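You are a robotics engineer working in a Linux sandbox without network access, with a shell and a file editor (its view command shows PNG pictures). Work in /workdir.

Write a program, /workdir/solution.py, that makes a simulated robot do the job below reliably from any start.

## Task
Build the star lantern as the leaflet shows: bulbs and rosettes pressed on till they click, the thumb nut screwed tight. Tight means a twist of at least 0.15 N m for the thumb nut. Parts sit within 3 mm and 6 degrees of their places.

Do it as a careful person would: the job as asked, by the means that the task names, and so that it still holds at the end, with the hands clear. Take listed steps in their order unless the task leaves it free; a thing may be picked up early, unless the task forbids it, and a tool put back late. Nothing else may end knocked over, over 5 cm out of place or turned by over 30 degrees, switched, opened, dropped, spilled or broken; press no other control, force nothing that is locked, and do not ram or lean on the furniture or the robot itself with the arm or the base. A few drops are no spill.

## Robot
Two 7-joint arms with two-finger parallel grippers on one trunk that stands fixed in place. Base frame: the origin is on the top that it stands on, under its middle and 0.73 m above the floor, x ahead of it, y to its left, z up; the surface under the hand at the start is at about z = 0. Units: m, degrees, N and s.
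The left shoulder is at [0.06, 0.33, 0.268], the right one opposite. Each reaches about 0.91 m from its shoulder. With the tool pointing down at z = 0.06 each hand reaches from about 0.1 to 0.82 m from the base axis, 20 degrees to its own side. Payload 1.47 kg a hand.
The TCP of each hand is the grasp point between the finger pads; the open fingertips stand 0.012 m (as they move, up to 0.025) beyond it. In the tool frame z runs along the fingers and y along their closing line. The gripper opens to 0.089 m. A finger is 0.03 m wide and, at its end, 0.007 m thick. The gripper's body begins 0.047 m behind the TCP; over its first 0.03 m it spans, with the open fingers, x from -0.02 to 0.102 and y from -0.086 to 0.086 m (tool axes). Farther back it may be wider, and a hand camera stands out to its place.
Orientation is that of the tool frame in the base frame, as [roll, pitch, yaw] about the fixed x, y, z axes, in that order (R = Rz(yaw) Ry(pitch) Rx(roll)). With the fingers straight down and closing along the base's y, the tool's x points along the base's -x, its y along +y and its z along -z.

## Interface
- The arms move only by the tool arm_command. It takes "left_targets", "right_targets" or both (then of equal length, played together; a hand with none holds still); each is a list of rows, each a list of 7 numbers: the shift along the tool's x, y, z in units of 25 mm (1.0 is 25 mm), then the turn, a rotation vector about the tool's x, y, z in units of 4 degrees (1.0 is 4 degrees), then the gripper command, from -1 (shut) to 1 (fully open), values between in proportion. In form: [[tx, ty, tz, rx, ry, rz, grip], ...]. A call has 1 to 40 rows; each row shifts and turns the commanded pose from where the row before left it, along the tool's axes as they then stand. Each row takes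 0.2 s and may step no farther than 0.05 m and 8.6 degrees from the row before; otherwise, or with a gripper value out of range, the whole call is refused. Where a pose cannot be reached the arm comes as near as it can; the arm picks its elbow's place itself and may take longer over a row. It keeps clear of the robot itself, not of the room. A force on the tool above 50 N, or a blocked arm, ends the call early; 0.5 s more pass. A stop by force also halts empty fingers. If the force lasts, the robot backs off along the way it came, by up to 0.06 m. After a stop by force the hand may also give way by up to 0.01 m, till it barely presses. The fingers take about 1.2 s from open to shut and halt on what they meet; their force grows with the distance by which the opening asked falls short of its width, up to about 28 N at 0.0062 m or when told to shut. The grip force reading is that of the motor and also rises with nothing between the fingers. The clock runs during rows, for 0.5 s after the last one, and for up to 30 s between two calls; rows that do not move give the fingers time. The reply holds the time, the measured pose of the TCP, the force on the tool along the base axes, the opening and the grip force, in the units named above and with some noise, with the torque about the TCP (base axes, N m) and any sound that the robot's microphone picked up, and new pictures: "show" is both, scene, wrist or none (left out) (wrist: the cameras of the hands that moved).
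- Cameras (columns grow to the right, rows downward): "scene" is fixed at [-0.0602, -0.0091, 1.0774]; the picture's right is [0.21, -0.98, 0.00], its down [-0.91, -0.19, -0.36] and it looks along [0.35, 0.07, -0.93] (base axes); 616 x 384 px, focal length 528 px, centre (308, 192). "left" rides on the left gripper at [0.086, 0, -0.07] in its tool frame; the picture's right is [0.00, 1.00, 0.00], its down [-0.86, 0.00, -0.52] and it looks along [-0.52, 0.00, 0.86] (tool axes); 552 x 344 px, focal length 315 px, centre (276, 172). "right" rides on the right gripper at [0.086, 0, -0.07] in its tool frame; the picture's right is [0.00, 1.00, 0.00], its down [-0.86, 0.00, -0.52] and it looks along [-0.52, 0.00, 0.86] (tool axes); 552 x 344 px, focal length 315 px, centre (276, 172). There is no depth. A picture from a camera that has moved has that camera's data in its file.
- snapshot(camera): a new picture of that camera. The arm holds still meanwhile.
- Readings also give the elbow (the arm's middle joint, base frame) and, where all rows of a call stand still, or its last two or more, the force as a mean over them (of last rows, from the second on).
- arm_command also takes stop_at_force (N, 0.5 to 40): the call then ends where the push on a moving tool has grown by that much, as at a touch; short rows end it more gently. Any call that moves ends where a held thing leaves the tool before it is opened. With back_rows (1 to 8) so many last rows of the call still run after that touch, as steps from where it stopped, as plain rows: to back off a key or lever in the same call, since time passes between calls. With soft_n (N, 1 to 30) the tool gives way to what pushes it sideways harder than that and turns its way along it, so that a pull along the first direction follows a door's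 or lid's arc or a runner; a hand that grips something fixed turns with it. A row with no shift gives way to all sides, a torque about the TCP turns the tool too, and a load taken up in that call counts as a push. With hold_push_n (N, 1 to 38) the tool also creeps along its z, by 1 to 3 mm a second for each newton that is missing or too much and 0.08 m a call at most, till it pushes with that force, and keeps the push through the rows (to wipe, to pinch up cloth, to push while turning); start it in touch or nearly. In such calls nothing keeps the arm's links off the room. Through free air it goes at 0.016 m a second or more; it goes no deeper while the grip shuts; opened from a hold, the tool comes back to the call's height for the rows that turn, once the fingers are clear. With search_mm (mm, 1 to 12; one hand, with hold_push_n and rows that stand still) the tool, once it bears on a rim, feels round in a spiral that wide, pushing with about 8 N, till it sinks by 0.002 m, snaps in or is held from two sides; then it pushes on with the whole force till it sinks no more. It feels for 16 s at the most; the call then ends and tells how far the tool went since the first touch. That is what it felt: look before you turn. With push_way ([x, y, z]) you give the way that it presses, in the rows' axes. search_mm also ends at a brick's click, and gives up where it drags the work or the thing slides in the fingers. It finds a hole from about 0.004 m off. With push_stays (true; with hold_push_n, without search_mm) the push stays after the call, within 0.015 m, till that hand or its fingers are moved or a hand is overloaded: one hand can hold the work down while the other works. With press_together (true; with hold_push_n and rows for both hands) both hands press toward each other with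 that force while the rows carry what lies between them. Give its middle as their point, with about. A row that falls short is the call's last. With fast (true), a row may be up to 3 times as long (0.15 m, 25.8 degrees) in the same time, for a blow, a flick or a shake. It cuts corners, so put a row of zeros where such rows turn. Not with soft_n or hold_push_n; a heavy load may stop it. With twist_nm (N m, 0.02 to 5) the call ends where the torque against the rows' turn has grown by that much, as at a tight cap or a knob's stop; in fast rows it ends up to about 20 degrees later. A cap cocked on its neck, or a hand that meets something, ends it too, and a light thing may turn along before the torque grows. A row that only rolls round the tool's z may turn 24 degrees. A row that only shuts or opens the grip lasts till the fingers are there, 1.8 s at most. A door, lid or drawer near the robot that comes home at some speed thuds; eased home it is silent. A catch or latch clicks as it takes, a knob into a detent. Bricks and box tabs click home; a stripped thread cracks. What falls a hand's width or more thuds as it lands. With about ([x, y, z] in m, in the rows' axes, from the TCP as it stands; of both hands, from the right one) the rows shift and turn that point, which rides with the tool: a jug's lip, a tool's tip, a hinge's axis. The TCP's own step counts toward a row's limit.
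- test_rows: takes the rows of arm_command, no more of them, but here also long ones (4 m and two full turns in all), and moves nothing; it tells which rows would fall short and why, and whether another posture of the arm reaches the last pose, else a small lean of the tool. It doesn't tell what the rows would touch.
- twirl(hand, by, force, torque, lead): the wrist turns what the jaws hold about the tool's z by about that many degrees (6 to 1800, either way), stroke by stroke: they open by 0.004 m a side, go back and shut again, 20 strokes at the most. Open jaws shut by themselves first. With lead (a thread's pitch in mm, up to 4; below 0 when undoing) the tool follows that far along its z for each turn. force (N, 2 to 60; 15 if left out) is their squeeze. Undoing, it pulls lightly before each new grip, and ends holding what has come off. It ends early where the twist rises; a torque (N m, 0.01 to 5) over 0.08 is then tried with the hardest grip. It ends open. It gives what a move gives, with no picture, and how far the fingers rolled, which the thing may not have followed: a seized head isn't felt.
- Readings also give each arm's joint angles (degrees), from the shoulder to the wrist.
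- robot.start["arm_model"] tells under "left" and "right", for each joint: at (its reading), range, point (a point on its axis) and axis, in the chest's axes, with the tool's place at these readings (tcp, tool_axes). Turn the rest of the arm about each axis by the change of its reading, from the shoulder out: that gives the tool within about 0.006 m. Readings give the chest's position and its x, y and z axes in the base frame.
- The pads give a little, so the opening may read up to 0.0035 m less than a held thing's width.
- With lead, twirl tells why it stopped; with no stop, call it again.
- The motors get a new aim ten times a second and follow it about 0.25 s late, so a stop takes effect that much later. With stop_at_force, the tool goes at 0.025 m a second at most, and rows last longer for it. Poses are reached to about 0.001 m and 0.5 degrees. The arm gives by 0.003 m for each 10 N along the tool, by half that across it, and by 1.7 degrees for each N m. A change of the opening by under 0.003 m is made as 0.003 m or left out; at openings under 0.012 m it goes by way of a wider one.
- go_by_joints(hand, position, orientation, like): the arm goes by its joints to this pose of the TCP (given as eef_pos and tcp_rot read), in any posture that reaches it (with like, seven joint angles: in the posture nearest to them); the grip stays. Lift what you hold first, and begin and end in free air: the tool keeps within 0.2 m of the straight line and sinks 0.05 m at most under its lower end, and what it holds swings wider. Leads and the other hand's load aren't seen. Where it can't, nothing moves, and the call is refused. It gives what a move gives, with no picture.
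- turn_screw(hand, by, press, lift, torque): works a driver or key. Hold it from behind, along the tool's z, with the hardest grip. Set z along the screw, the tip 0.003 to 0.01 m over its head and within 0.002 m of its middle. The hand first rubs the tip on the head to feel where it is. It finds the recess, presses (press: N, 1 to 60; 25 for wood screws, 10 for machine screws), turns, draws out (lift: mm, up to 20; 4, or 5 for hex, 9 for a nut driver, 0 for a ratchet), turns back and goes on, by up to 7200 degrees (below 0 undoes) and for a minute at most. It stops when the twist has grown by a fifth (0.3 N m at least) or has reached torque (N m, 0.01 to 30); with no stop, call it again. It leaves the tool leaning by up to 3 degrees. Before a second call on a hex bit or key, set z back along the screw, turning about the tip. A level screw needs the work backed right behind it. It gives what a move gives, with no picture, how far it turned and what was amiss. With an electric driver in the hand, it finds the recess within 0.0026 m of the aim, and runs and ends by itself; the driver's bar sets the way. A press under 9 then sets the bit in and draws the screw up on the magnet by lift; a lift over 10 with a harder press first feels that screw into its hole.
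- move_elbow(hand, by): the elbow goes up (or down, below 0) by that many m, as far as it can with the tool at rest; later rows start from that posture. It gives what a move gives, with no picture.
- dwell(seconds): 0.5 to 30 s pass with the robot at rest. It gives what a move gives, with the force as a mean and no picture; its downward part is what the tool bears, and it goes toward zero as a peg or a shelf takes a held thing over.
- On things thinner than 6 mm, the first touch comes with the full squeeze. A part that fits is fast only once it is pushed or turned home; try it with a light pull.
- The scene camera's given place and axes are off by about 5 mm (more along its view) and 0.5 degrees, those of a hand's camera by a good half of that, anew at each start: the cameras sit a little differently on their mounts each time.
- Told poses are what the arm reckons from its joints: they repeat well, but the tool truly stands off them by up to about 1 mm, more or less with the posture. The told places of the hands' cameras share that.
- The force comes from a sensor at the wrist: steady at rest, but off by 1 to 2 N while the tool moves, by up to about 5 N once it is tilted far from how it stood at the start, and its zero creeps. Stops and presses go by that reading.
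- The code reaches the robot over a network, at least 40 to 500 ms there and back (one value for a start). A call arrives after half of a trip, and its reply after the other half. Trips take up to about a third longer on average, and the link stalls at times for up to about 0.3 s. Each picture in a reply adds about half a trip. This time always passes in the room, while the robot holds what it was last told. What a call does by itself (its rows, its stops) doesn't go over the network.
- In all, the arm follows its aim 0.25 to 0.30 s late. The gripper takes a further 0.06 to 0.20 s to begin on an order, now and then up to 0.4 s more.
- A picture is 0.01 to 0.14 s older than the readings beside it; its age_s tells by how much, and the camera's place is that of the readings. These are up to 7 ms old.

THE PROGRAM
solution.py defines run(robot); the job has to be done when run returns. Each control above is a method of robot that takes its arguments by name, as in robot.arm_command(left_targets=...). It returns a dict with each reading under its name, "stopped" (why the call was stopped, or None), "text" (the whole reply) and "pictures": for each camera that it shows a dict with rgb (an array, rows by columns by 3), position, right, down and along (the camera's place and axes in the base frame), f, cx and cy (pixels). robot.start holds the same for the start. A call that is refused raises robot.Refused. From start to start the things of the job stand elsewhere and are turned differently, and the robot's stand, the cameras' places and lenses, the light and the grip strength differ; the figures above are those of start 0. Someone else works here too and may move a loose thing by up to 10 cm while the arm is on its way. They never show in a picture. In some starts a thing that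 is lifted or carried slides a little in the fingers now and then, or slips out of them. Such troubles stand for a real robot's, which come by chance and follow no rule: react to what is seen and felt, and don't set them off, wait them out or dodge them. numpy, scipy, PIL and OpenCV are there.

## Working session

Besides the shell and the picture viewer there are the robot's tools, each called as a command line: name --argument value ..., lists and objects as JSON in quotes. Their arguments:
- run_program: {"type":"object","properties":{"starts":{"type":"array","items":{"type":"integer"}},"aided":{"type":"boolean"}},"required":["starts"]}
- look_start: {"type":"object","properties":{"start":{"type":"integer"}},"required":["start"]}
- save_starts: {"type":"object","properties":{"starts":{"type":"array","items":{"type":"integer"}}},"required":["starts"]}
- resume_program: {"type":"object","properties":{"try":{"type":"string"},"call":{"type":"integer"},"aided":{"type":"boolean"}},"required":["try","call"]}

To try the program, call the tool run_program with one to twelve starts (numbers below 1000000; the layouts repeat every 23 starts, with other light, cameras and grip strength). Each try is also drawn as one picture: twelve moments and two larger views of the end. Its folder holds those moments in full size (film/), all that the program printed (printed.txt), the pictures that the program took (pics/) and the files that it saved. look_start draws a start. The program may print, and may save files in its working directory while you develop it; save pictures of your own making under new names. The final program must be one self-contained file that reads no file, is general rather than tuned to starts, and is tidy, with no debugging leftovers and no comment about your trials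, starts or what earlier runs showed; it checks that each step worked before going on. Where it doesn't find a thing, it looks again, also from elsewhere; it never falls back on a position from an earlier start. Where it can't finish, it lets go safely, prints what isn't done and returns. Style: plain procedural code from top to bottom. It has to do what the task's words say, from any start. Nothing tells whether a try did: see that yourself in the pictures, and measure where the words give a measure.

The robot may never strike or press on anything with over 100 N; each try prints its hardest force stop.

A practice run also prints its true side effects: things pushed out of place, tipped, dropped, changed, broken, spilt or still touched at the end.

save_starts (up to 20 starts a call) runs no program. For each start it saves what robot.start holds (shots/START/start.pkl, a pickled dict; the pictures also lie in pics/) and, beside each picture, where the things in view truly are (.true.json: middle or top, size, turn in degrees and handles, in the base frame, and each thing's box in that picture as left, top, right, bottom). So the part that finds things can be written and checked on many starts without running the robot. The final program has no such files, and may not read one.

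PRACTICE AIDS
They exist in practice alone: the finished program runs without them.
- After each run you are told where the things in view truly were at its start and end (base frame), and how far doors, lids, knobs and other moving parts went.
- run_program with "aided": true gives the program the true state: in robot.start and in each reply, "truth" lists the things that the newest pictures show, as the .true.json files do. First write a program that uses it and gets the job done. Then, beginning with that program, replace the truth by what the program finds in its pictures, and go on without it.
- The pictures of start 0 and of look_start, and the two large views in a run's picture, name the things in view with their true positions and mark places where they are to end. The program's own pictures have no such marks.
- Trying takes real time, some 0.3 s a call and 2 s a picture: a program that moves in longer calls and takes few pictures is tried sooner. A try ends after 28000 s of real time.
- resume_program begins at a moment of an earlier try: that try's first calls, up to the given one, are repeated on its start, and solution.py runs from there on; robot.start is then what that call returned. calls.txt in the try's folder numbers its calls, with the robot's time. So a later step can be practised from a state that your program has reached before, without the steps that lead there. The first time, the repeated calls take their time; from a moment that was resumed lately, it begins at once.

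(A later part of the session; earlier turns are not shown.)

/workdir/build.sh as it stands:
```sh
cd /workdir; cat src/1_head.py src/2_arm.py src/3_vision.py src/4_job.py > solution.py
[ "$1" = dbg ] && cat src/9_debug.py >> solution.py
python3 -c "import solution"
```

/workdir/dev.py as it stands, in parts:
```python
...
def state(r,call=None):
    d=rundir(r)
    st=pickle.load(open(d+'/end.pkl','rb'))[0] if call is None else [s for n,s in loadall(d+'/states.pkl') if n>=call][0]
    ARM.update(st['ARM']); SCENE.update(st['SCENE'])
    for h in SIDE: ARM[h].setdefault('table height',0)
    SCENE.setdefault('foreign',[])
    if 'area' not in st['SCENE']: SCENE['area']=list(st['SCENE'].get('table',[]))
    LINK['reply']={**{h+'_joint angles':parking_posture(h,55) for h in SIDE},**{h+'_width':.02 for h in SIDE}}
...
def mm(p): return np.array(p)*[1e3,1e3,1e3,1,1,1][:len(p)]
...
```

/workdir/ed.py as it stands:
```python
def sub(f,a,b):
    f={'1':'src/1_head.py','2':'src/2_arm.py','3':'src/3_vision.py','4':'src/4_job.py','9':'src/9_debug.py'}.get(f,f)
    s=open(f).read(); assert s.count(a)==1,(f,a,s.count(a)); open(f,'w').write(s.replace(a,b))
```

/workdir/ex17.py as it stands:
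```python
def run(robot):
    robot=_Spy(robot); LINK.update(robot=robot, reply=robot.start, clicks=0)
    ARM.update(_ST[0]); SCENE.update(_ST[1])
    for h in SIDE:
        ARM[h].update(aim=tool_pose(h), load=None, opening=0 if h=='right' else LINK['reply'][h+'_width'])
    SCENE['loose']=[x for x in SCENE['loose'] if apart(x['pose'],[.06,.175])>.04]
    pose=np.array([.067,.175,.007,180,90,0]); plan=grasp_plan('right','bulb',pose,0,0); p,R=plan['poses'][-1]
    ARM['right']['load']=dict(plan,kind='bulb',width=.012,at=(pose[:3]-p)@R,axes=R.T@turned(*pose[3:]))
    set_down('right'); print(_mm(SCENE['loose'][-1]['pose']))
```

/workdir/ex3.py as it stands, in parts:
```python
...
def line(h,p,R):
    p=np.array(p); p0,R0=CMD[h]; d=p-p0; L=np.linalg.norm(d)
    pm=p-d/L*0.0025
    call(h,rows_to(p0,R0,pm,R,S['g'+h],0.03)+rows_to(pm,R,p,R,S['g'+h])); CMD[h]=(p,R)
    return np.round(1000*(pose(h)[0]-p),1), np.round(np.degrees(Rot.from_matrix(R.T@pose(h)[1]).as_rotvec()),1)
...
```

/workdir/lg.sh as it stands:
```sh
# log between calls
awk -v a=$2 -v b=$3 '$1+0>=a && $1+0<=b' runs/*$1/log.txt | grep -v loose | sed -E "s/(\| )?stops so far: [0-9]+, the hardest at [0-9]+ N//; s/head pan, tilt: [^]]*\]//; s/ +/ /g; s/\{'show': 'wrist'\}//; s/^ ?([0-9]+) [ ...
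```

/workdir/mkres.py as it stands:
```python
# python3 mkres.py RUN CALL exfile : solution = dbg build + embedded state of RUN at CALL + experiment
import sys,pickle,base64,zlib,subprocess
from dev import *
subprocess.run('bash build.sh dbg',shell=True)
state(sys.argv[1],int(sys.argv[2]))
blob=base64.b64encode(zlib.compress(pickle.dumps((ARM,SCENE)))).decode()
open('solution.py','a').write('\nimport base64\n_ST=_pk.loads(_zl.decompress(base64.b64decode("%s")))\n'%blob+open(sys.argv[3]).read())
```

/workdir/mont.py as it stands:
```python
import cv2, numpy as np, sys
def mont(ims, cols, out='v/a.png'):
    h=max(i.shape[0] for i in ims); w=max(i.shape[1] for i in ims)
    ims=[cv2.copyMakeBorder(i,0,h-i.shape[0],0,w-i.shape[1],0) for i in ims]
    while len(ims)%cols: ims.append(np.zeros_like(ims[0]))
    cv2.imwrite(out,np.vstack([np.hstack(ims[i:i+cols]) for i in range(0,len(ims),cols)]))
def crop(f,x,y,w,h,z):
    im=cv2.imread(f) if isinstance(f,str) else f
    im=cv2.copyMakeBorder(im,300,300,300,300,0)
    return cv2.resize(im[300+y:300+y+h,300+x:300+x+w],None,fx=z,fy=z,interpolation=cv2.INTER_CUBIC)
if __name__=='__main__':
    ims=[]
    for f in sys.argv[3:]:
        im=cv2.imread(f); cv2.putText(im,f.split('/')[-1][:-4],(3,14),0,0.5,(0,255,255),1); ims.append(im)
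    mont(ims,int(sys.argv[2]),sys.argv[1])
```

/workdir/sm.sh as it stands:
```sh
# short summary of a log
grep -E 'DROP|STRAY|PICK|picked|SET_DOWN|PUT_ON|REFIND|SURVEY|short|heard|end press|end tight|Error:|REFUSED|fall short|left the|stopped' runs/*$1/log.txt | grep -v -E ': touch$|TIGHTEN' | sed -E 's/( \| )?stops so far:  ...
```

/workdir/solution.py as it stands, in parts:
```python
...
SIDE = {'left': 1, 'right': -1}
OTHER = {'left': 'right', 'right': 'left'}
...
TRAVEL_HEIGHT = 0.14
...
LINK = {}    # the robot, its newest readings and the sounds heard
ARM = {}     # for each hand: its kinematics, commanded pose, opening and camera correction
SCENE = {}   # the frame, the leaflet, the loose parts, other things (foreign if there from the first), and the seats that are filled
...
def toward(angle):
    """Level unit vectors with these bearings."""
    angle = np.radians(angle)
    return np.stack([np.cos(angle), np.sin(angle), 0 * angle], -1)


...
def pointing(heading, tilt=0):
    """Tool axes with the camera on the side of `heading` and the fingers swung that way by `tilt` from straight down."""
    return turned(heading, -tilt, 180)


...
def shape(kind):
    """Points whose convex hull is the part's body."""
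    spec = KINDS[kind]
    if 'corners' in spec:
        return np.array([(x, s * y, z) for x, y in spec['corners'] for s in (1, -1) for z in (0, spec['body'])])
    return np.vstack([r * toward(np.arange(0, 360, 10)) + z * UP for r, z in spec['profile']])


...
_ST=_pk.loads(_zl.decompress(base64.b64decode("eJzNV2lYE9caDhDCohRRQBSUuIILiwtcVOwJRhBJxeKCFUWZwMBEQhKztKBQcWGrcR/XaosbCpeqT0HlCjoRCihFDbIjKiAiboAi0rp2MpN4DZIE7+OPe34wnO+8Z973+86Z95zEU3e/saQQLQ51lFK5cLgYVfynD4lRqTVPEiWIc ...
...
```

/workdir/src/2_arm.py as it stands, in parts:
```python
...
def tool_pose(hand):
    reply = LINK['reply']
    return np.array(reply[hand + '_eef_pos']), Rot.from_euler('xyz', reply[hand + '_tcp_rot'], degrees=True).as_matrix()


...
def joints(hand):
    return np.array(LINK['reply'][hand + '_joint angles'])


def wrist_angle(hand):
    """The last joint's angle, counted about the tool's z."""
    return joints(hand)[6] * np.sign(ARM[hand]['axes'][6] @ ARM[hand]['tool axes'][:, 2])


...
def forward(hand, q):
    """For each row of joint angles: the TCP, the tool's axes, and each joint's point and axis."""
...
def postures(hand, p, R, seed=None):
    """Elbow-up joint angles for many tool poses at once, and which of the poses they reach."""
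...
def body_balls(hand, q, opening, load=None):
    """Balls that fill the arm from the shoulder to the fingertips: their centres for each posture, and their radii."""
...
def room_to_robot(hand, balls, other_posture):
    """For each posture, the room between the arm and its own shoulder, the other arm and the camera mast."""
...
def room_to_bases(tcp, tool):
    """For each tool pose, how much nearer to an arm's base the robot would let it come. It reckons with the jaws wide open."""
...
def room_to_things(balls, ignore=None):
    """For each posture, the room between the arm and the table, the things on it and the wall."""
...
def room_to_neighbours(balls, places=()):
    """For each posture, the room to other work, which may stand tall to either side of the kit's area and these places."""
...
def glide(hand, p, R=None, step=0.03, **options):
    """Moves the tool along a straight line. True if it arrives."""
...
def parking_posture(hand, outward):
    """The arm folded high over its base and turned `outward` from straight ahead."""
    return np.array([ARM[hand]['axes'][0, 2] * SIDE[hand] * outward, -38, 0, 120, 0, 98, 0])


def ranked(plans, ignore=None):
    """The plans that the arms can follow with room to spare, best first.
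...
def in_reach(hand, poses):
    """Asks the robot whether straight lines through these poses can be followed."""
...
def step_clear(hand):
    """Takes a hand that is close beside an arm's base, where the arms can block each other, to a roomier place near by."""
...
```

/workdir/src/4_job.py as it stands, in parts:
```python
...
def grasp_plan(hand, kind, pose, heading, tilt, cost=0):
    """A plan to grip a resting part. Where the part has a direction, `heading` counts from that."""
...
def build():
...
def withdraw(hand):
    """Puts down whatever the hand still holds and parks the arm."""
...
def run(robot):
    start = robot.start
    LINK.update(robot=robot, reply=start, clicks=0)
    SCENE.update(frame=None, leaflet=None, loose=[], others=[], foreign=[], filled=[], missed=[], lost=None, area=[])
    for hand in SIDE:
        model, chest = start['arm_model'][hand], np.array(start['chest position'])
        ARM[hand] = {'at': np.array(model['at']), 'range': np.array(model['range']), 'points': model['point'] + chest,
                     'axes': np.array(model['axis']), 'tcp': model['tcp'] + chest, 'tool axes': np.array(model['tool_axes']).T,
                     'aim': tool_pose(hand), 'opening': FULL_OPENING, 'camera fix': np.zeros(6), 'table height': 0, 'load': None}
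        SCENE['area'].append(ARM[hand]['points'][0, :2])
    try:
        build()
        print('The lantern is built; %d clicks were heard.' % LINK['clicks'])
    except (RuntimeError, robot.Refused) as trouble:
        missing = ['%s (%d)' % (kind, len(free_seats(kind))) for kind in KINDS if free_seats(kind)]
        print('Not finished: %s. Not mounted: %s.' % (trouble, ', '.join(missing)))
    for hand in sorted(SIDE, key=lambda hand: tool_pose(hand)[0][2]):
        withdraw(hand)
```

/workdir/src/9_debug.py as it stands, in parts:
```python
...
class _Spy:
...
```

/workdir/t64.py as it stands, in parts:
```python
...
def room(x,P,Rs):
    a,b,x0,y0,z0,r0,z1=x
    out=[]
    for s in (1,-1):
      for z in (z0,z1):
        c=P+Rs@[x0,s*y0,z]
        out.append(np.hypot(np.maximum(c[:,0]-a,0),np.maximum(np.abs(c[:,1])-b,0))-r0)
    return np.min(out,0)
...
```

```bash
cd /workdir && head -40 runs/043_start110/log.txt | sed -E 's/ +/ /g' | cut -c1-170
```

```text
 0 357.5 SET_DOWN right
 0 357.5 ranked 160 -> 151 [('r', 0.27, 0, None)]
 0 357.5 ranked 384 -> 236 [('r', 0.22, 150, 0)]
 0 357.5 ranked 384 -> 127 [('r', 2.89, None, None)]
 0 357.5 REFUSED go_by_joints left [-90. -29. -1. 116. -0. 93. 1.] it found no way there; nothing moved
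 0 357.5 REFUSED go_by_joints left [-90. -29. -1. 116. -0. 93. 1.] it found no way there; nothing moved
 0 357.5 REFUSED go_by_joints left [-90. -29. -1. 116. -0. 93. 1.] it found no way there; nothing moved
 0 357.5 REFUSED go_by_joints left [-90. -29. -1. 116. -0. 93. 1.] it found no way there; nothing moved
 0 357.5 REFUSED go_by_joints left [-90. -29. -1. 116. -0. 93. 1.] it found no way there; nothing moved
 0 357.5 REFUSED go_by_joints left [-90. -29. -1. 116. -0. 93. 1.] it found no way there; nothing moved
 0 357.5 REFUSED go_by_joints left [-90. -29. -1. 116. -0. 93. 1.] it found no way there; nothing moved
 0 357.5 REFUSED go_by_joints left [-90. -29. -1. 116. -0. 93. 1.] it found no way there; nothing moved
 0 357.5 REFUSED go_by_joints left [-90. -29. -1. 116. -0. 93. 1.] it found no way there; nothing moved
 0 357.5 REFUSED go_by_joints left [-90. -29. -1. 116. -0. 93. 1.] it found no way there; nothing moved
 0 357.5 REFUSED go_by_joints left [-90. -29. -1. 116. -0. 93. 1.] it found no way there; nothing moved
 0 357.5 REFUSED go_by_joints left [-90. -29. -1. 116. -0. 93. 1.] it found no way there; nothing moved
 0 357.5 REFUSED go_by_joints left [-90. -29. -1. 116. -0. 93. 1.] it found no way there; nothing moved
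 0 357.5 REFUSED go_by_joints left [-90. -29. -1. 116. -0. 93. 1.] it found no way there; nothing moved
 0 357.5 REFUSED go_by_joints left [-90. -29. -1. 116. -0. 93. 1.] it found no way there; nothing moved
 0 357.5 ranked 384 -> 236 [('r', 0.22, 150, 0)]
 0 357.5 ranked 384 -> 127 [('r', 2.89, None, None)]
 0 357.5 REFUSED go_by_joints left [-90. -29. -1. 116. -0. 93. 1.] it found no way there; nothing moved
 0 357.5 REFUSED go_by_joints left [-90. -29. -1. 116. -0. 93. 1.] it found no way there; nothing moved
 0 357.5 REFUSED go_by_joints left [-90. -29. -1. 116. -0. 93. 1.] it found no way there; nothing moved
 0 357.5 REFUSED go_by_joints left [-90. -29. -1. 116. -0. 93. 1.] it found no way there; nothing moved
 0 357.5 REFUSED go_by_joints left [-90. -29. -1. 116. -0. 93. 1.] it found no way there; nothing moved
 0 357.5 REFUSED go_by_joints left [-90. -29. -1. 116. -0. 93. 1.] it found no way there; nothing moved
 0 357.5 REFUSED go_by_joints left [-90. -29. -1. 116. -0. 93. 1.] it found no way there; nothing moved
 0 357.5 REFUSED go_by_joints left [-90. -29. -1. 116. -0. 93. 1.] it found no way there; nothing moved
 0 357.5 REFUSED go_by_joints left [-90. -29. -1. 116. -0. 93. 1.] it found no way there; nothing moved
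 0 357.5 REFUSED go_by_joints left [-90. -29. -1. 116. -0. 93. 1.] it found no way there; nothing moved
 0 357.5 REFUSED go_by_joints left [-90. -29. -1. 116. -0. 93. 1.] it found no way there; nothing moved
 0 357.5 REFUSED go_by_joints left [-90. -29. -1. 116. -0. 93. 1.] it found no way there; nothing moved
 0 357.5 REFUSED go_by_joints left [-90. -29. -1. 116. -0. 93. 1.] it found no way there; nothing moved
 0 357.5 REFUSED go_by_joints left [-90. -29. -1. 116. -0. 93. 1.] it found no way there; nothing moved
 0 357.5 REFUSED go_by_joints left [-90. -29. -1. 116. -0. 93. 1.] it found no way there; nothing moved
 0 357.5 ranked 384 -> 236 [('r', 0.22, 150, 0)]
 0 357.5 ranked 384 -> 127 [('r', 2.89, None, None)]
 0 357.5 REFUSED go_by_joints left [-90. -29. -1. 116. -0. 93. 1.] it found no way there; nothing moved
 0 357.5 REFUSED go_by_joints left [-90. -29. -1. 116. -0. 93. 1.] it found no way there; nothing moved
```

```bash
cd /workdir && cat > t95.py <<'E'
from dev import *
state('039_start110',247)
LINK['reply'].update({'left_joint angles':[-125.4,-38.,-2.6,119.9,-1.8,98.1,2.2],'right_joint angles':[88.8,12.9,4.1,116.1,-6.3,51.4,-82.9],'right_width':.012})
hand='right'; ARM[hand]['load']=None
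(p,),(R,),_,_=forward(hand,joints(hand))
b=body_balls(hand,joints(hand),.012); c,r=b
fixed,sizes=body_balls('left',joints('left'),.02); mast=np.linspace([0,0,.1],[-.17,0,.8],15)
d=np.linalg.norm(c[0][:,None]-fixed[0],axis=2)-sizes-.01-r[:,None]; print('arm',1000*d.min(),np.unravel_index(d.argmin(),d.shape))
d=np.linalg.norm(c[0][:,None]-mast,axis=2)-np.r_[[.035]*14,.15]-r[:,None]; print('mast',1000*d.min(),np.unravel_index(d.argmin(),d.shape))
for D in (.02,.04,.08):
    places=np.vstack([p,p+D*toward(np.arange(0,360,15))]); axes=np.tile(R,(len(places),1,1))
    q,ok=postures(hand,places,axes,np.tile(joints(hand),(len(places),1))); balls=body_balls(hand,q,.012)
    print(D,ok.all()); 
    for x in (room_to_bases(places,axes),room_to_things(balls),room_to_robot(hand,balls,joints('left'))): print(np.round(1000*x).astype(int))
E
python3 t95.py
```

```text
arm 10.514457651041441 (np.int64(15), np.int64(5))
mast 14.392937645842485 (np.int64(12), np.int64(6))
0.02 True
[11  9  4 -1 -5 -8 -9 -9 -6 -3  2  7 12 17 21 25 28 30 31 31 29 27 23 19 14]
[42 42 36 32 27 24 23 23 24 27 31 36 41 46 51 55 59 61 62 62 61 59 56 52 47]
[11 -6 -8 -8 -7 -5 -1  3  8 13 16 11  6  2 -1 -3 -4 -3 -1  2  6 11  7  2 -2]
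0.04 True
[ 11  11   1  -9 -19 -26 -29 -28 -22 -14  -4   7  17  26  34  41  46  49  51  50  48  44  38  30  21]
[42 44 34 23 14  7  3  3  7 14 23 33 43 53 62 70 76 77 75 77 80 76 70 63 54]
[ 11 -20 -25 -27 -24 -19 -11  -9  -5   1  10  11   2  -7 -15 -19 -20 -17 -12  -5   3  11   6  -4 -13]
0.08 True
[ 11  27   9 -11 -32 -52 -68 -61 -42 -21   0  19  36  52  65  76  84  89  91  90  86  80  70  58  44]
[ 42  56  37  17  -3 -22 -27 -27 -23  -5  16  37  56  74  88  72  56  44  38  42  54  71  90  90  74]
[ 11 -41 -55 -59 -52 -46 -45 -45 -34 -17   3   6  -9 -18 -36 -48 -44 -42 -32 -21  -5  11  15  -4 -23]
```

```bash
cd /workdir && cp old38/src/2_arm.py src/2_arm.py && cat > e15.py <<'E'
from ed import sub
sub('2','''def travel(hand, q):''','''def is_clear(hand, route):
    """Whether the arm can go through these postures with room to spare, or at least with as much as it has at either end."""
    way = np.vstack([np.linspace(a, b, 20) for a, b in zip([joints(hand)] + route, route)])
    balls = body_balls(hand, way, LINK['reply'][hand + '_width'], ARM[hand]['load'])
    rooms = np.minimum(room_to_things(balls), room_to_robot(hand, balls, joints(OTHER[hand]))), room_to_neighbours(balls)
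    height = forward(hand, way)[0][:, 2]
    return (all(room.min() > min(0.012, *room[[0, -1]]) - 0.002 for room in rooms)
            and height.min() > min(TRAVEL_HEIGHT - 0.01, *height[[0, -1]]) - 0.005)


def sidesteps(hand):
    """The postures that a small turn of one joint leads to."""
    return joints(hand) + 12 * np.vstack([np.eye(6, 7), -np.eye(6, 7)])


def travel(hand, q):''')
sub('2','''    sidesteps = [[]] + [[now + step] for step in 12 * np.vstack([np.eye(6, 7), -np.eye(6, 7)])]
    detours = [[*sidestep, *tucked[:count], q] for sidestep in sidesteps for count in range(3)]
''','''    detours = [[*opening, *tucked[:count], q] for opening in [[], *sidesteps(hand)[:, None]] for count in range(3)]
''')
sub('2','''        way = np.vstack([np.linspace(a, b, 20) for a, b in zip([now] + route, route)])
        balls = body_balls(hand, way, LINK['reply'][hand + '_width'], ARM[hand]['load'])
        rooms = np.minimum(room_to_things(balls), room_to_robot(hand, balls, joints(OTHER[hand]))), room_to_neighbours(balls)
        clear = all(room.min() > min(0.012, *room[[0, -1]]) - 0.002 for room in rooms)
        height = forward(hand, way)[0][:, 2]
        if clear and height.min() > min(TRAVEL_HEIGHT - 0.01, *height[[0, -1]]) - 0.005:
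''','''        if is_clear(hand, route):
''')
sub('2',"[[*opening, *tucked[:count], q] for opening in","[[*outset, *tucked[:count], q] for outset in")
sub('2','''def begin(plans, ignore=None):''','''def step_clear(hand):
    """Takes a hand that is close beside an arm's base, where the arms can block each other, further off along a straight line."""
    now = joints(hand)
    if room_to_bases(*forward(hand, now)[:2])[0] < 0.06:
        places, axes, _, _ = forward(hand, [now] + [q for q in sidesteps(hand) if is_clear(hand, [q, now])])
        best = room_to_bases(places, axes).argmax()
        glide(hand, places[best], axes[best], step=0.01)


def begin(plans, ignore=None):''')
sub('2','''        if parked and travel(hand, plan['q']) and in_reach(hand, plan['poses']):
            return plan
''','''        if not (parked and travel(hand, plan['q'])):
            for either in SIDE:
                step_clear(either)
        elif in_reach(hand, plan['poses']):
            return plan
''')
E
python3 e15.py && cat >> t95.py <<'E'
now=joints(hand)
for q in sidesteps(hand):
    way=np.linspace(now,q,8); print(q-now,is_clear(hand,[q,now]),np.round(1000*room_to_robot(hand,body_balls(hand,way,.012),joints('left'))),1000*room_to_bases(*forward(hand,q)[:2]))
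E
python3 t95.py | tail -12; python3 mkres.py 039_start110 247 ex17.py
```

```text
[12.  0.  0.  0.  0.  0.  0.] False [ 11.   5.  -4. -13. -20. -26. -30. -37.] [85.6]
[ 0. 12.  0.  0.  0.  0.  0.] False [11. 15. 19. 19. 18. 19. 21. 22.] [28.1]
[ 0.  0. 12.  0.  0.  0.  0.] False [ 11.   6.  -3. -10. -17. -23. -28. -30.] [88.7]
[ 0.  0.  0. 12.  0.  0.  0.] False [ 11.  11.   8.   6.   1.  -5. -10. -14.] [86.8]
[ 0.  0.  0.  0. 12.  0.  0.] False [11.  9.  8.  7.  5.  4.  3.  2.] [15.5]
[ 0.  0.  0.  0.  0. 12.  0.] True [11. 11. 12. 12. 13. 14. 14. 14.] [49.9]
[-12.   0.   0.   0.   0.   0.   0.] False [ 11.  -2. -14. -24. -33. -38. -41. -39.] [58.2]
[  0. -12.   0.   0.   0.   0.   0.] False [ 11.   9.   9.  -2. -14. -24. -32. -37.] [23.9]
[  0.   0. -12.   0.   0.   0.   0.] False [ 11.  -1. -12. -22. -30. -36. -40. -41.] [58.1]
[  0.   0.   0. -12.   0.   0.   0.] False [ 11.   6.   2.  -0.  -9. -17. -23. -31.] [-33.5]
[  0.   0.   0.   0. -12.   0.   0.] True [11. 12. 13. 12. 12. 12. 11. 11.] [6.2]
[  0.   0.   0.   0.   0. -12.   0.] False [11. 10. 10.  9.  9.  7.  4. -0.] [-20.2]
```

```bash
cd /workdir && cp old38/src/2_arm.py src/2_arm.py && cat > e15.py <<'E'
from ed import sub
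sub('2','''def begin(plans, ignore=None):''','''def step_clear(hand):
    """Draws a hand that is hemmed in, as between the other arm and the mast, out along the level line that gains most room."""
    p, R = ARM[hand]['aim']
    lines = p + np.arange(0, 0.15, 0.02)[:, None, None] * toward(np.arange(0, 360, 10))
    places = lines.reshape(-1, 3)
    axes = np.tile(R, (len(places), 1, 1))
    q, reached = postures(hand, places, axes, np.tile(joints(hand), (len(places), 1)))
    balls = body_balls(hand, q, LINK['reply'][hand + '_width'], ARM[hand]['load'])
    room = np.min([room_to_robot(hand, balls, joints(OTHER[hand])), room_to_bases(places, axes), room_to_things(balls),
                   room_to_neighbours(balls), np.where(reached, 1, -1)], 0)
    on_the_way = np.minimum.accumulate(room.reshape(lines.shape[:2])).ravel()
    if room[0] < 0.03:
        glide(hand, places[np.where(on_the_way > min(room[0], 0.004) - 0.002, room + on_the_way, -np.inf).argmax()], step=0.01)


def begin(plans, ignore=None):''')
sub('2','''        if parked and travel(hand, plan['q']) and in_reach(hand, plan['poses']):
            return plan
''','''        if not (parked and travel(hand, plan['q'])):
            step_clear(lowest_first()[0])
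        elif in_reach(hand, plan['poses']):
            return plan
''')
sub('2','''def wrist_angle(hand):''','''def lowest_first():
    return sorted(SIDE, key=lambda hand: tool_pose(hand)[0][2])


def wrist_angle(hand):''')
sub('4',"for hand in sorted(SIDE, key=lambda hand: tool_pose(hand)[0][2]):","for hand in lowest_first():")
E
python3 e15.py && cat > t96.py <<'E'
# offline: put a hand at many poses near the trunk and see whether both arms can get parked again
from dev import *
import multiprocessing as mp
state('039_start110',247); SCENE['loose']=[]
def put(h,q):
    (p,),(R,),_,_=forward(h,q); ARM[h]['aim']=p,R; ARM[h]['load']=None; ARM[h]['opening']=.025
    LINK['reply'].update({h+'_joint angles':np.array(q,float),h+'_eef_pos':p,h+'_tcp_rot':Rot.from_matrix(R).as_euler('xyz',degrees=True),h+'_width':.025})
import dev
def _swing(h,q): put(h,q); return True
def _glide(h,p,R=None,**k):
    R=ARM[h]['aim'][1] if R is None else R
    put(h,postures(h,p[None],R[None],joints(h)[None])[0][0]); return True
dev.swing=_swing; dev.glide=_glide
def free(h):
    o=OTHER[h]; pk=parking_posture(o,55); goal=postures(h,np.array([[.33,0.12,.14]]),pointing(0)[None])[0][0]
    for i in range(4):
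        parked=travel(o,pk) or (travel(h,parking_posture(h,0)) and travel(o,pk))
        if parked and travel(h,goal): return i
        step_clear(lowest_first()[0])
    return 9
put('left',[-125.4,-38.,-2.6,119.9,-1.8,98.1,2.2]); put('right',[88.8,12.9,4.1,116.1,-6.3,51.4,-82.9]); print('case',free('right'))
def one(seed):
    g=np.random.default_rng(seed)
    for h in SIDE: put(h,parking_posture(h,55))
    pose=np.array([g.uniform(-.03,.22),g.uniform(-.5,.5),.007,g.uniform(0,360),90,0])
    h=g.choice(list(SIDE))
    r=ranked([grasp_plan(h,'bulb',pose,hd,t) for hd in range(0,360,45) for t in (0,20,35,62)])
    if not r: return None
    pl=r[g.integers(min(len(r),4))]; put(OTHER[h],pl['parked']); put(h,pl['q'])
    return free(h),str(h),mm(pl['poses'][0][0]).round().tolist(),pl['tilt'],round(float(pl['cost']),1),pl['parked'][0]
with mp.Pool() as P: out=[x for x in P.map(one,range(500)) if x]
from collections import Counter
print(Counter(x[0] for x in out))
for x in out:
    if x[0]>1: print(x)
E
time OMP_NUM_THREADS=1 python3 t96.py
```

```text
case 0
Counter({0: 312, 1: 1})
real	0m40.885s
user	1m17.187s
sys	0m0.513s
```

```bash
cd /workdir && sed -i 's/parked=travel(o,pk) or (travel/parked=(travel/' t96.py && time OMP_NUM_THREADS=1 python3 t96.py && python3 mkres.py 039_start110 247 ex17.py
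```

```text
case 1
Counter({0: 306, 9: 3, 2: 2, 1: 2})
(2, 'left', [-22.0, -227.0, 140.0], 0, 2.3, np.float64(-130.0))
(9, 'right', [-32.0, 227.0, 140.0], 0, 9.2, np.float64(-130.0))
(9, 'left', [-21.0, -218.0, 140.0], 0, 8.9, np.float64(-130.0))
(9, 'right', [19.0, 155.0, 140.0], 20, 2.4, np.float64(-130.0))
(2, 'left', [39.0, -163.0, 140.0], 20, 2.9, np.float64(-130.0))
real	0m46.772s
user	1m25.043s
sys	0m0.390s
```

resume_program --try "038_start110" --call 205

```text
start 110: the program ran to its end; ended at 381 s after 10 calls; force stops 0; side effects: none; picture: runs/044_start110/film.png
truly, at the start (base frame, m): lantern frame middle [0.369, -0.054, 0.029], turned -94.0 degrees; star point middle [0.491, -0.403, 0.019], turned -158.0 degrees; star point middle [0.249, -0.288, 0.019], turned 91.0 degrees; star point middle [0.149, -0.219, 0.019], turned 52.0 degrees; star point middle [0.369, -0.269, 0.019], turned -23.0 degrees; star point middle [0.351, -0.442, 0.019], turned -176.0 degrees; centre disc middle [0.194, -0.385, 0.006], turned 20.0 degrees; rosette middle [0.274, 0.314, 0.009], turned -171.0 degrees; plug-in bulb middle [0.316, 0.118, 0.007], turned -40.0 degrees; rosette middle [0.253, 0.172, 0.009], turned -56.0 degrees; plug-in bulb middle [0.364, 0.13, 0.007], turned -61.0 degrees; rosette middle [0.441, 0.107, 0.009], turned 20.0 degrees; plug-in bulb middle [0.357, 0.34, 0.007], turned -11.0 degrees; rosette middle [0.148, -0.032, 0.009], turned 173.0 degrees; plug-in bulb middle [0.277, 0.245, 0.007], turned 125.0 degrees; rosette middle [0.397, 0.209, 0.009], turned -93.0 degrees
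truly, at the end (base frame, m): lantern frame middle [0.369, -0.051, 0.029], turned -76.0 degrees; star point middle [0.491, -0.403, 0.019], turned -158.0 degrees; star point middle [0.249, -0.288, 0.019], turned 91.0 degrees; star point middle [0.149, -0.219, 0.019], turned 52.0 degrees; star point middle [0.369, -0.269, 0.019], turned -23.0 degrees; star point middle [0.351, -0.442, 0.019], turned -176.0 degrees; centre disc middle [0.194, -0.385, 0.006], turned 20.0 degrees; plug-in bulb middle [0.199, 0.108, 0.009], turned -30.0 degrees; rosette middle [0.274, 0.314, 0.009], turned -171.0 degrees; rosette middle [0.253, 0.172, 0.009], turned -56.0 degrees; rosette middle [0.441, 0.107, 0.009], turned 20.0 degrees; plug-in bulb middle [0.357, 0.34, 0.007], turned -11.0 degrees; rosette middle [0.148, -0.032, 0.009], turned 173.0 degrees; plug-in bulb middle [0.304, 0.188, 0.007], turned 38.0 degrees; rosette middle [0.397, 0.209, 0.009], turned -93.0 degrees; slotted hub middle [0.29, 0.399, 0.011], turned -94.0 degrees
[195. 110.   0. 150.   0.   0.]
```

```bash
cd /workdir && uniq runs/044_start110/log.txt | head -20 | sed -E 's/ +/ /g' | cut -c1-150
```

```text
 0 357.5 SET_DOWN right
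 0 357.5 ranked 160 -> 151 [('r', 0.27, 0, None)]
 0 357.5 ranked 384 -> 236 [('r', 0.22, 150, 0)]
 0 357.5 ranked 384 -> 127 [('r', 2.89, None, None)]
 0 357.5 REFUSED go_by_joints left [-90. -29. -1. 116. -0. 93. 1.] it found no way there; nothing moved
 1 357.5 . arm_c r [138.2 69.2 139. ] F [0.4, -0.3, 0.0] w 13.9 
 2 364.4 . go_by l [212.5 547.1 409.1] F [0.0, -0.4, 0.6] w 0.0 [-55 -38 0 120 0 98 0] 
 3 366.9 . go_by r [173.8 56.6 174.1] F [0.1, -0.6, -0.2] w 13.9 (array([ 73, 0, -10, 126, 21, 68, -119]), 'LIKE', array([ 63., -0., 1., 126., 21., 68
 4 368.6 . go_by r [204.1 104.8 139.8] F [0.2, -0.8, -0.3] w 13.9 [ 43 18 3 124 61 75 -142] 
 6 370.5 . arm_c r [204.6 104.8 41.4] F [0.6, -0.7, -0.1] w 13.9 
 7 372.9 . arm_c r [204.3 104.5 28.4] F [0.4, -0.6, 0.2] w 13.9 {'stop_at_force': 2} stopped in row 17 (right hand): touch
 8 377.2 . arm_c r [204.3 104.5 28.3] F [0.3, -0.6, -0.3] w 18.7 
 9 378.6 . arm_c r [203.5 104.6 139.3] F [0.3, -0.7, -0.2] w 18.7 
 9 381.1 end set_down None
```

```bash
cd /workdir && awk '$2>48 && $2<75' runs/038_start116/calls.txt | tr '\n' ';'; cat > ex18.py <<'E'
def run(robot):
    robot=_Spy(robot); LINK.update(robot=robot, reply=robot.start, clicks=0)
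    ARM.update(_ST[0])
    SCENE.update(frame=None, leaflet=None, loose=[], others=[], foreign=[], filled=[], missed=[], lost=None, area=[])
    for h in SIDE:
        ARM[h].update({'aim':tool_pose(h), 'load':None, 'opening':LINK['reply'][h+'_width'],'camera fix': np.zeros(6), 'table height': 0})
        SCENE['area'].append(ARM[h]['points'][0, :2])
    build()
    print('clicks',LINK['clicks'])
    for h in lowest_first(): withdraw(h)
E
python3 mkres.py 039_start116 0 ex18.py
```

```text
34 48.4 s go_by_joints;35 48.5 s test_rows;36 49.3 s arm_command;37 51.7 s go_by_joints;38 51.8 s test_rows;39 52.6 s arm_command;40 54.9 s go_by_joints;41 55.0 s test_rows;42 55.9 s arm_command;43 58.1 s go_by_joints;44 58.2 s test_rows;45 59.0 s arm_command;46 62.8 s go_by_joints;47 66.4 s go_by_joints;48 66.5 s test_rows;49 67.3 s arm_command;50 69.8 s go_by_joints;51 69.8 s test_rows;52 70.7 s arm_command;53 72.8 s go_by_joints;54 72.8 s test_rows;55 73.7 s arm_command;
```

resume_program --try "038_start116" --call 47

```text
start 116: the program crashed; ended at 1297 s after 899 calls; force stops 0; side effects: none; picture: runs/045_start116/film.png
truly, at the start (base frame, m): lantern frame middle [0.272, 0.054, 0.029], turned 176.0 degrees; star point middle [0.285, -0.182, 0.019], turned -167.0 degrees; star point middle [0.267, -0.282, 0.019], turned 18.0 degrees; star point middle [0.384, -0.414, 0.019], turned 16.0 degrees; star point middle [0.394, -0.173, 0.019], turned 82.0 degrees; star point middle [0.559, -0.329, 0.019], turned -152.0 degrees; centre disc middle [0.227, -0.408, 0.006], turned -76.0 degrees; rosette middle [0.306, 0.299, 0.009], turned 98.0 degrees; rosette middle [0.09, 0.23, 0.009], turned 75.0 degrees; plug-in bulb middle [0.419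, 0.3, 0.007], turned 76.0 degrees; rosette middle [0.448, 0.173, 0.009], turned 41.0 degrees; plug-in bulb middle [0.478, 0.413, 0.007], turned 174.0 degrees; rosette middle [0.59, 0.286, 0.009], turned 123.0 degrees; rosette middle [0.485, 0.347, 0.009], turned 44.0 degrees; thumb nut middle [0.495, -0.25, 0.012], turned 106.0 degrees; lantern leaflet middle [0.594, 0.004, 0.133], turned -90.0 degrees
truly, at the end (base frame, m): lantern frame middle [0.286, 0.088, 0.029], turned 147.0 degrees; star point middle [0.257, 0.045, 0.025], turned -123.0 degrees; star point middle [0.347, 0.116, 0.025], turned 21.0 degrees; star point middle [0.233, 0.111, 0.025], turned 165.0 degrees; star point middle [0.288, 0.155, 0.025], turned 93.0 degrees; star point middle [0.329, 0.048, 0.025], turned -51.0 degrees; centre disc middle [0.227, -0.408, 0.006], turned -76.0 degrees; rosette middle [0.236, 0.164, 0.015], turned 122.0 degrees; rosette middle [0.208, 0.064, 0.015], turned 141.0 degrees; rosette middle [0.339, 0.169, 0.015], turned 83.0 degrees; rosette middle [0.295, 0.007, 0.015], turned 17.0 degrees; thumb nut middle [0.495, -0.25, 0.012], turned 106.0 degrees; lower pole middle [0.347, 0.546, 0.042], turned -90.0 degrees; upper pole middle [0.437, 0.545, 0.063], turned -90.0 degrees; hub cover middle [0.367, 0.451, 0.004], turned -90.0 degrees
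A rosette has slipped out of the left hand.
Traceback (most recent call last):
  File "solution.py", line 1827, in run
    build()
    ~~~~~^^
  File "solution.py", line 1694, in build
    take_next_step(kind)
    ~~~~~~~~~~~~~~^^^^^^
  File "solution.py", line 1677, in take_next_step
    search(kind)
    ~~~~~~^^^^^^
  File "solution.py", line 1749, in g
    r = f(*a, **k)
  File "solution.py", line 1667, in search
    raise RuntimeError('a %s is not to be found or not to be reached' % kind)
RuntimeError: a rosette is not to be found or not to be reached
```

```bash
cd /workdir && grep -n -E 'SHIFT|heading|  frame' runs/045_start116/log.txt | cut -c1-150; n=$(grep -m1 SHIFT runs/045_start116/log.txt | awk '{print $1}'); bash lg.sh 045_start116 $n $((n+16)) 150; bash sm.sh 045_start116 1500
```

```text
91:  59  140.9   frame [273.   62.6   0.  265.8   0.    0. ] leaflet [497.    3.8   0.    0.    0.    0. ] [array([-0.8,  2.3, -1.6, -0.4, -0.3,  0.3]
130:  85  175.1   SHIFT [ 35.  -60.6   0. ]
152: 100  198.9   heading 20.2
182: 118  233.5   heading 20.2
244: 152  274.6   heading 20.2
273: 169  304.9   heading 20.2
334: 201  343.7   heading 20.2
363: 218  374.2   heading 20.2
424: 250  413.2   heading 20.2
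451: 266  440.2   heading 20.2
481: 283  470.9   heading 20.2
548: 319  515.0   heading 20.4
576: 335  541.7   heading 20.4
605: 352  569.5   heading 20.4
85 l [326.9 116.8 318.5] F [0.2, -0.1, 0.2] w 14.1  
85 view 22 left
85 fit frame [22] [258.6 156.8 0.4 245. 0. 0. ] moved [ 0.6 0.8 0.4 -1. 0. 0. ] share 0.99
85 end refind_frame None
85 SHIFT [ 35. -60.6 0. ]
85 ranked 4 -> 4 [('r', 1.47, None, None)]
86 r [ 211.6 -547.4 409.6] F [-0.5, 0.0, 0.0] w 24.7 
87 . go_by l [211.9 547.6 408.8] F [-0.4, 0.0, -0.4] w 14.1 [-55 -38 0 120 0 98 0] 
88 . go_by r [259.4 156.3 140.8] F [-0.3, -0.1, 0.0] w 24.7 [ 66 17 2 110 -2 54 64] 
90 r [258.3 157.4 139.3] F [-0.5, 0.0, -0.2] w 24.7  
90 view 23 right
90 fit frame [23] [258.9 156.9 0.1 245.3 0. 0. ] moved [ 0.3 0.1 -0.3 0.3 0. 0. ] share 1.00
91 r [258.8 156.7 53.6] F [-0.5, 0.1, 0.2] w 24.7 
92 r [258.7 156.8 53.7] F [-0.6, -0.2, 0.4] w 9.9 
93 r [258.5 156.6 54.9] F [-0.4, 0.2, -1.8] w 9.9 
94 r [294.4 95.7 54.5] F [-0.4, -0.1, -1.8] w 9.9 
95 r [293.1 96. 55.7] F [-0.3, -0.3, 0.0] w 25.1 
96 r [293.7 96.5 139.9] F [-0.4, -0.4, 0.2] w 25.1 
96 REFIND_FRAME
96 ranked 72 -> 53 [('r', 0.05, None, None)]
97 r [293.8 96. 139.7] F [-0.4, -0.1, 0.0] w 14.4 
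98 . go_by r [217.5 96.1 318.4] F [-0.5, -0.1, 0.1] w 14.4 [ 79 -10 2 116 -26 71 89] 
100 r [217.5 96.3 318.2] F [-0.4, -0.1, 0.0] w 14.4  
100 view 24 right
100 fit frame [24] [293.1 95.2 0.2 236.2 0. 0. ] moved [1.1 1.2 0.2 0.7 0. 0. ] share 1.00
100 end refind_frame None
100 heading 20.2
100 PICK bulb [342.6 350.1 7. 132. 90. 0. ]
100 ranked 336 -> 123 [('l', 1.07, 0, 0)]
101 l [212.2 547.4 409. ] F [0.1, -0.1, 0.3] w 24.7 
SURVEY 0 REFIND | 100 bul(342,350) l dn | 118 bul(330,-85) l on s0.3 s0.8 snap20 | 152 bul(487,413) l dn | 169 bul(330,-85) l on s3.3 snap18 | 201 bul(415,291) l dn | 218 bul(150,-115) l on s3.5 snap17 | 250 bul(245,303) l dn | 266 bul(405,275) l dn refused | 283 bul(195,-115) l on s5.8 s5.7 s1.7 s2.3 snap28 | 319 bul(189,393) l dn | 335 bul(405,275) l dn | 352 bul(150,-115) l on s2.9 snap28 | 389 sta(293,-180) l on s1.6 | 410 sta(258,-284) l dn | 426 sta(255,-190) l on s1.2 | 448 sta(393,-180) l on s1.5 | 469 sta(375,-416) r on s1.3 | 492 sta(569,-325) r on s1.6 | 519 ros(305,299) r on s3.7 snap7 | 543 ros(448,171) l on s2.8 snap11 | 566 ros(485,347) l on s3.7 snap9 | 588 ros(590,286) SLIP@599 FAIL SURVEY 0 635 PICK RESCUE [367.2 441.7 15. ] lean 172 score 0.48 SURVEY 1 SURVEY -1 706 PICK RESCUE [560.9 628. 15. ] SURVEY 2 | 732 ros(90,230) r dn | 752 ros(360,-145) r on s3.1 snap10 SURVEY 0 801 PICK RESCUE [367.2 441.7 15. ] lean 174 score 0.49 SURVEY 1 SURVEY -1 872 PICK RESCUE [560.9 627.7 15. ] SURVEY 2 
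```

View /workdir/runs/045_start116/film.png

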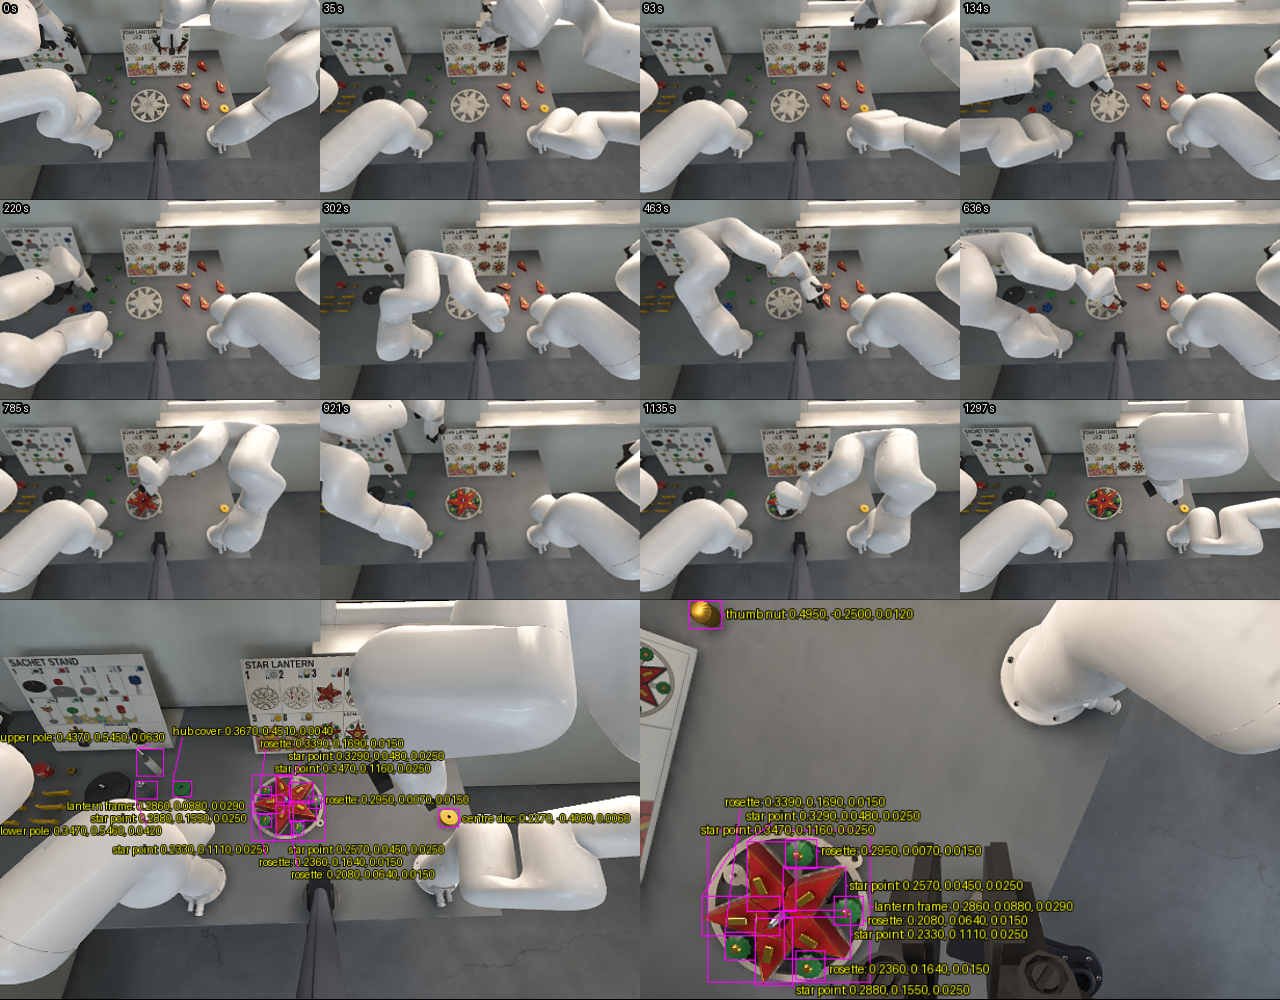

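```bash
cd /workdir && bash lg.sh 045_start116 588 612 170; cat t86.py; grep -E ' view ' runs/045_start116/log.txt | awk '$1>=599 && $1<=735 {printf "%s:%s%s ",$1,$4,substr($5,1,1)}'
```

```text
588 l [293.7 8.5 139.2] F [-0.7, 0.8, -0.4] w 43.3 
588 end put_on None
588 PICK rosette [590.8 286.1 -0. 0. 0. 0. ]
588 ranked 160 -> 24 [('l', 1.54, 0, None)]
588 ranked 336 -> 24 [('l', 0.89, 135, 0)]
589 l [293.8 8.3 139. ] F [-0.7, 0.7, -0.3] w 47.1 
590 . go_by l [390.9 164.3 380.3] F [-0.8, 0.7, -0.2] w 47.1 [ 25 -20 1 112 0 88 53] 
591 . go_by l [591.3 286. 139.6] F [-0.7, 0.7, -0.2] w 47.1 [ 6 18 -2 110 1 53 140] 
593 l [591.2 286. 139.9] F [-0.9, 0.7, -0.2] w 47.1  
593 view 120 left
593 fit rosette [120] [589.9 285.9 -0. 9.7 0. 0. ] moved [-0.1 0.4 -0. 9.7 0. 0. ] share 0.86
593 ranked 1 -> 1 [('l', 0.62, 135, 0)]
594 l [589.5 285.7 53.9] F [-0.6, 0.5, -0.1] w 47.1 
595 l [589.6 285.7 53.8] F [-0.8, 0.6, 0.1] w 47.1  
595 view 121 left
595 fit rosette [120, 121] [589.8 285.9 -0.1 33.7 0. 0. ] moved [-0.1 -0. -0.1 24. 0. 0. ] share 0.81
596 l [589.8 285.8 26.6] F [-0.6, 0.4, 0.0] w 47.1 {'stop_at_force': 4} 
597 l [589.9 285.9 26.6] F [-0.6, 0.6, 0.1] w 36.1 
598 l [589.2 286. 54.1] F [-0.9, 1.0, -0.6] w 36.1 
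599 l [589.3 285.9 139.7] F [-0.9, 0.6, -0.6] w 3.4 | stopped in row 6 (left hand): the held thing left the tool; the commanded pose is now the measured one
600 l [589.4 285.9 139.9] F [-0.8, 0.6, -0.6] w 43.3 
600 picked None FAILED
600 SEARCH rosette [0.6 0.3 0. ]
600 ranked 144 -> 51 [('l', 0.38, None, None)]
601 l [589.4 285.9 139.9] F [-0.9, 0.5, -0.5] w 14.4 
602 . go_by l [513.7 320.6 302. ] F [-0.8, 0.5, -0.5] w 14.4 [ 0 -6 -1 112 6 72 30] 
603 . go_by l [559.9 337.6 281.6] F [-1.2, 0.1, -0.5] w 14.4 (array([ 0, -2, -9, 114, 23, 62, -79]), 'LIKE', array([-10., -2., 1., 114., 23., 62., -79.])) 
605 l [559.9 337.4 281.6] F [-1.2, 0.1, -0.4] w 14.4  
605 view 122 left
605 ranked 144 -> 51 [('l', 0.29, None, None)]
606 . go_by l [523.4 278.2 299. ] F [-1.0, 0.5, -0.4] w 14.4 [ 4 -5 2 112 0 70 5] 
607 . go_by l [560.3 234.2 281.3] F [-0.7, 0.9, -0.1] w 14.4 (array([ 10, 2, 10, 109, -24, 67, 89]), 'LIKE', array([ 20., 2., -1., 109., -24., 67., 89.])) 
609 l [560. 234.9 281.3] F [-0.8, 0.7, 0.0] w 14.4  
609 view 123 left
609 SURVEY_VIEWS 0
609 ranked 3 -> 3 [('l', 0.14, None, None)]
610 . go_by l [307.9 416.1 404.6] F [-0.9, 0.5, -0.1] w 14.4 [-17 -57 0 136 -3 80 8] 
612 l [308.3 416.1 404.6] F [-0.8, 0.5, -0.5] w 14.4  
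612 view 124 left
612 ranked 3 -> 3 [('l', 0.05, None, None)]
from dev import *
r=sys.argv[1]; mont([cv2.resize(pic(r,int(i)),None,fx=.8,fy=.8) for i in sys.argv[2:]],3)
605:122l 609:123l 612:124l 615:125l 618:126l 621:127l 626:128r 629:129r 632:130r 635:131r 640:132l 645:133l 648:134l 655:135l 658:136l 661:137l 664:138l 667:139l 671:140r 674:141r 677:142r 680:143r 684:144l 687:145l 690:146l 693:147l 697:148r 700:149r 703:150r 706:151r 710:152l 713:153l 716:154l 719:155l 723:156r 726:157r 729:158r 732:159r 
```

```bash
cd /workdir && python3 t86.py 045_start116 122 123 124 125 136 137 145 153 154
```

```text
(no output)
```

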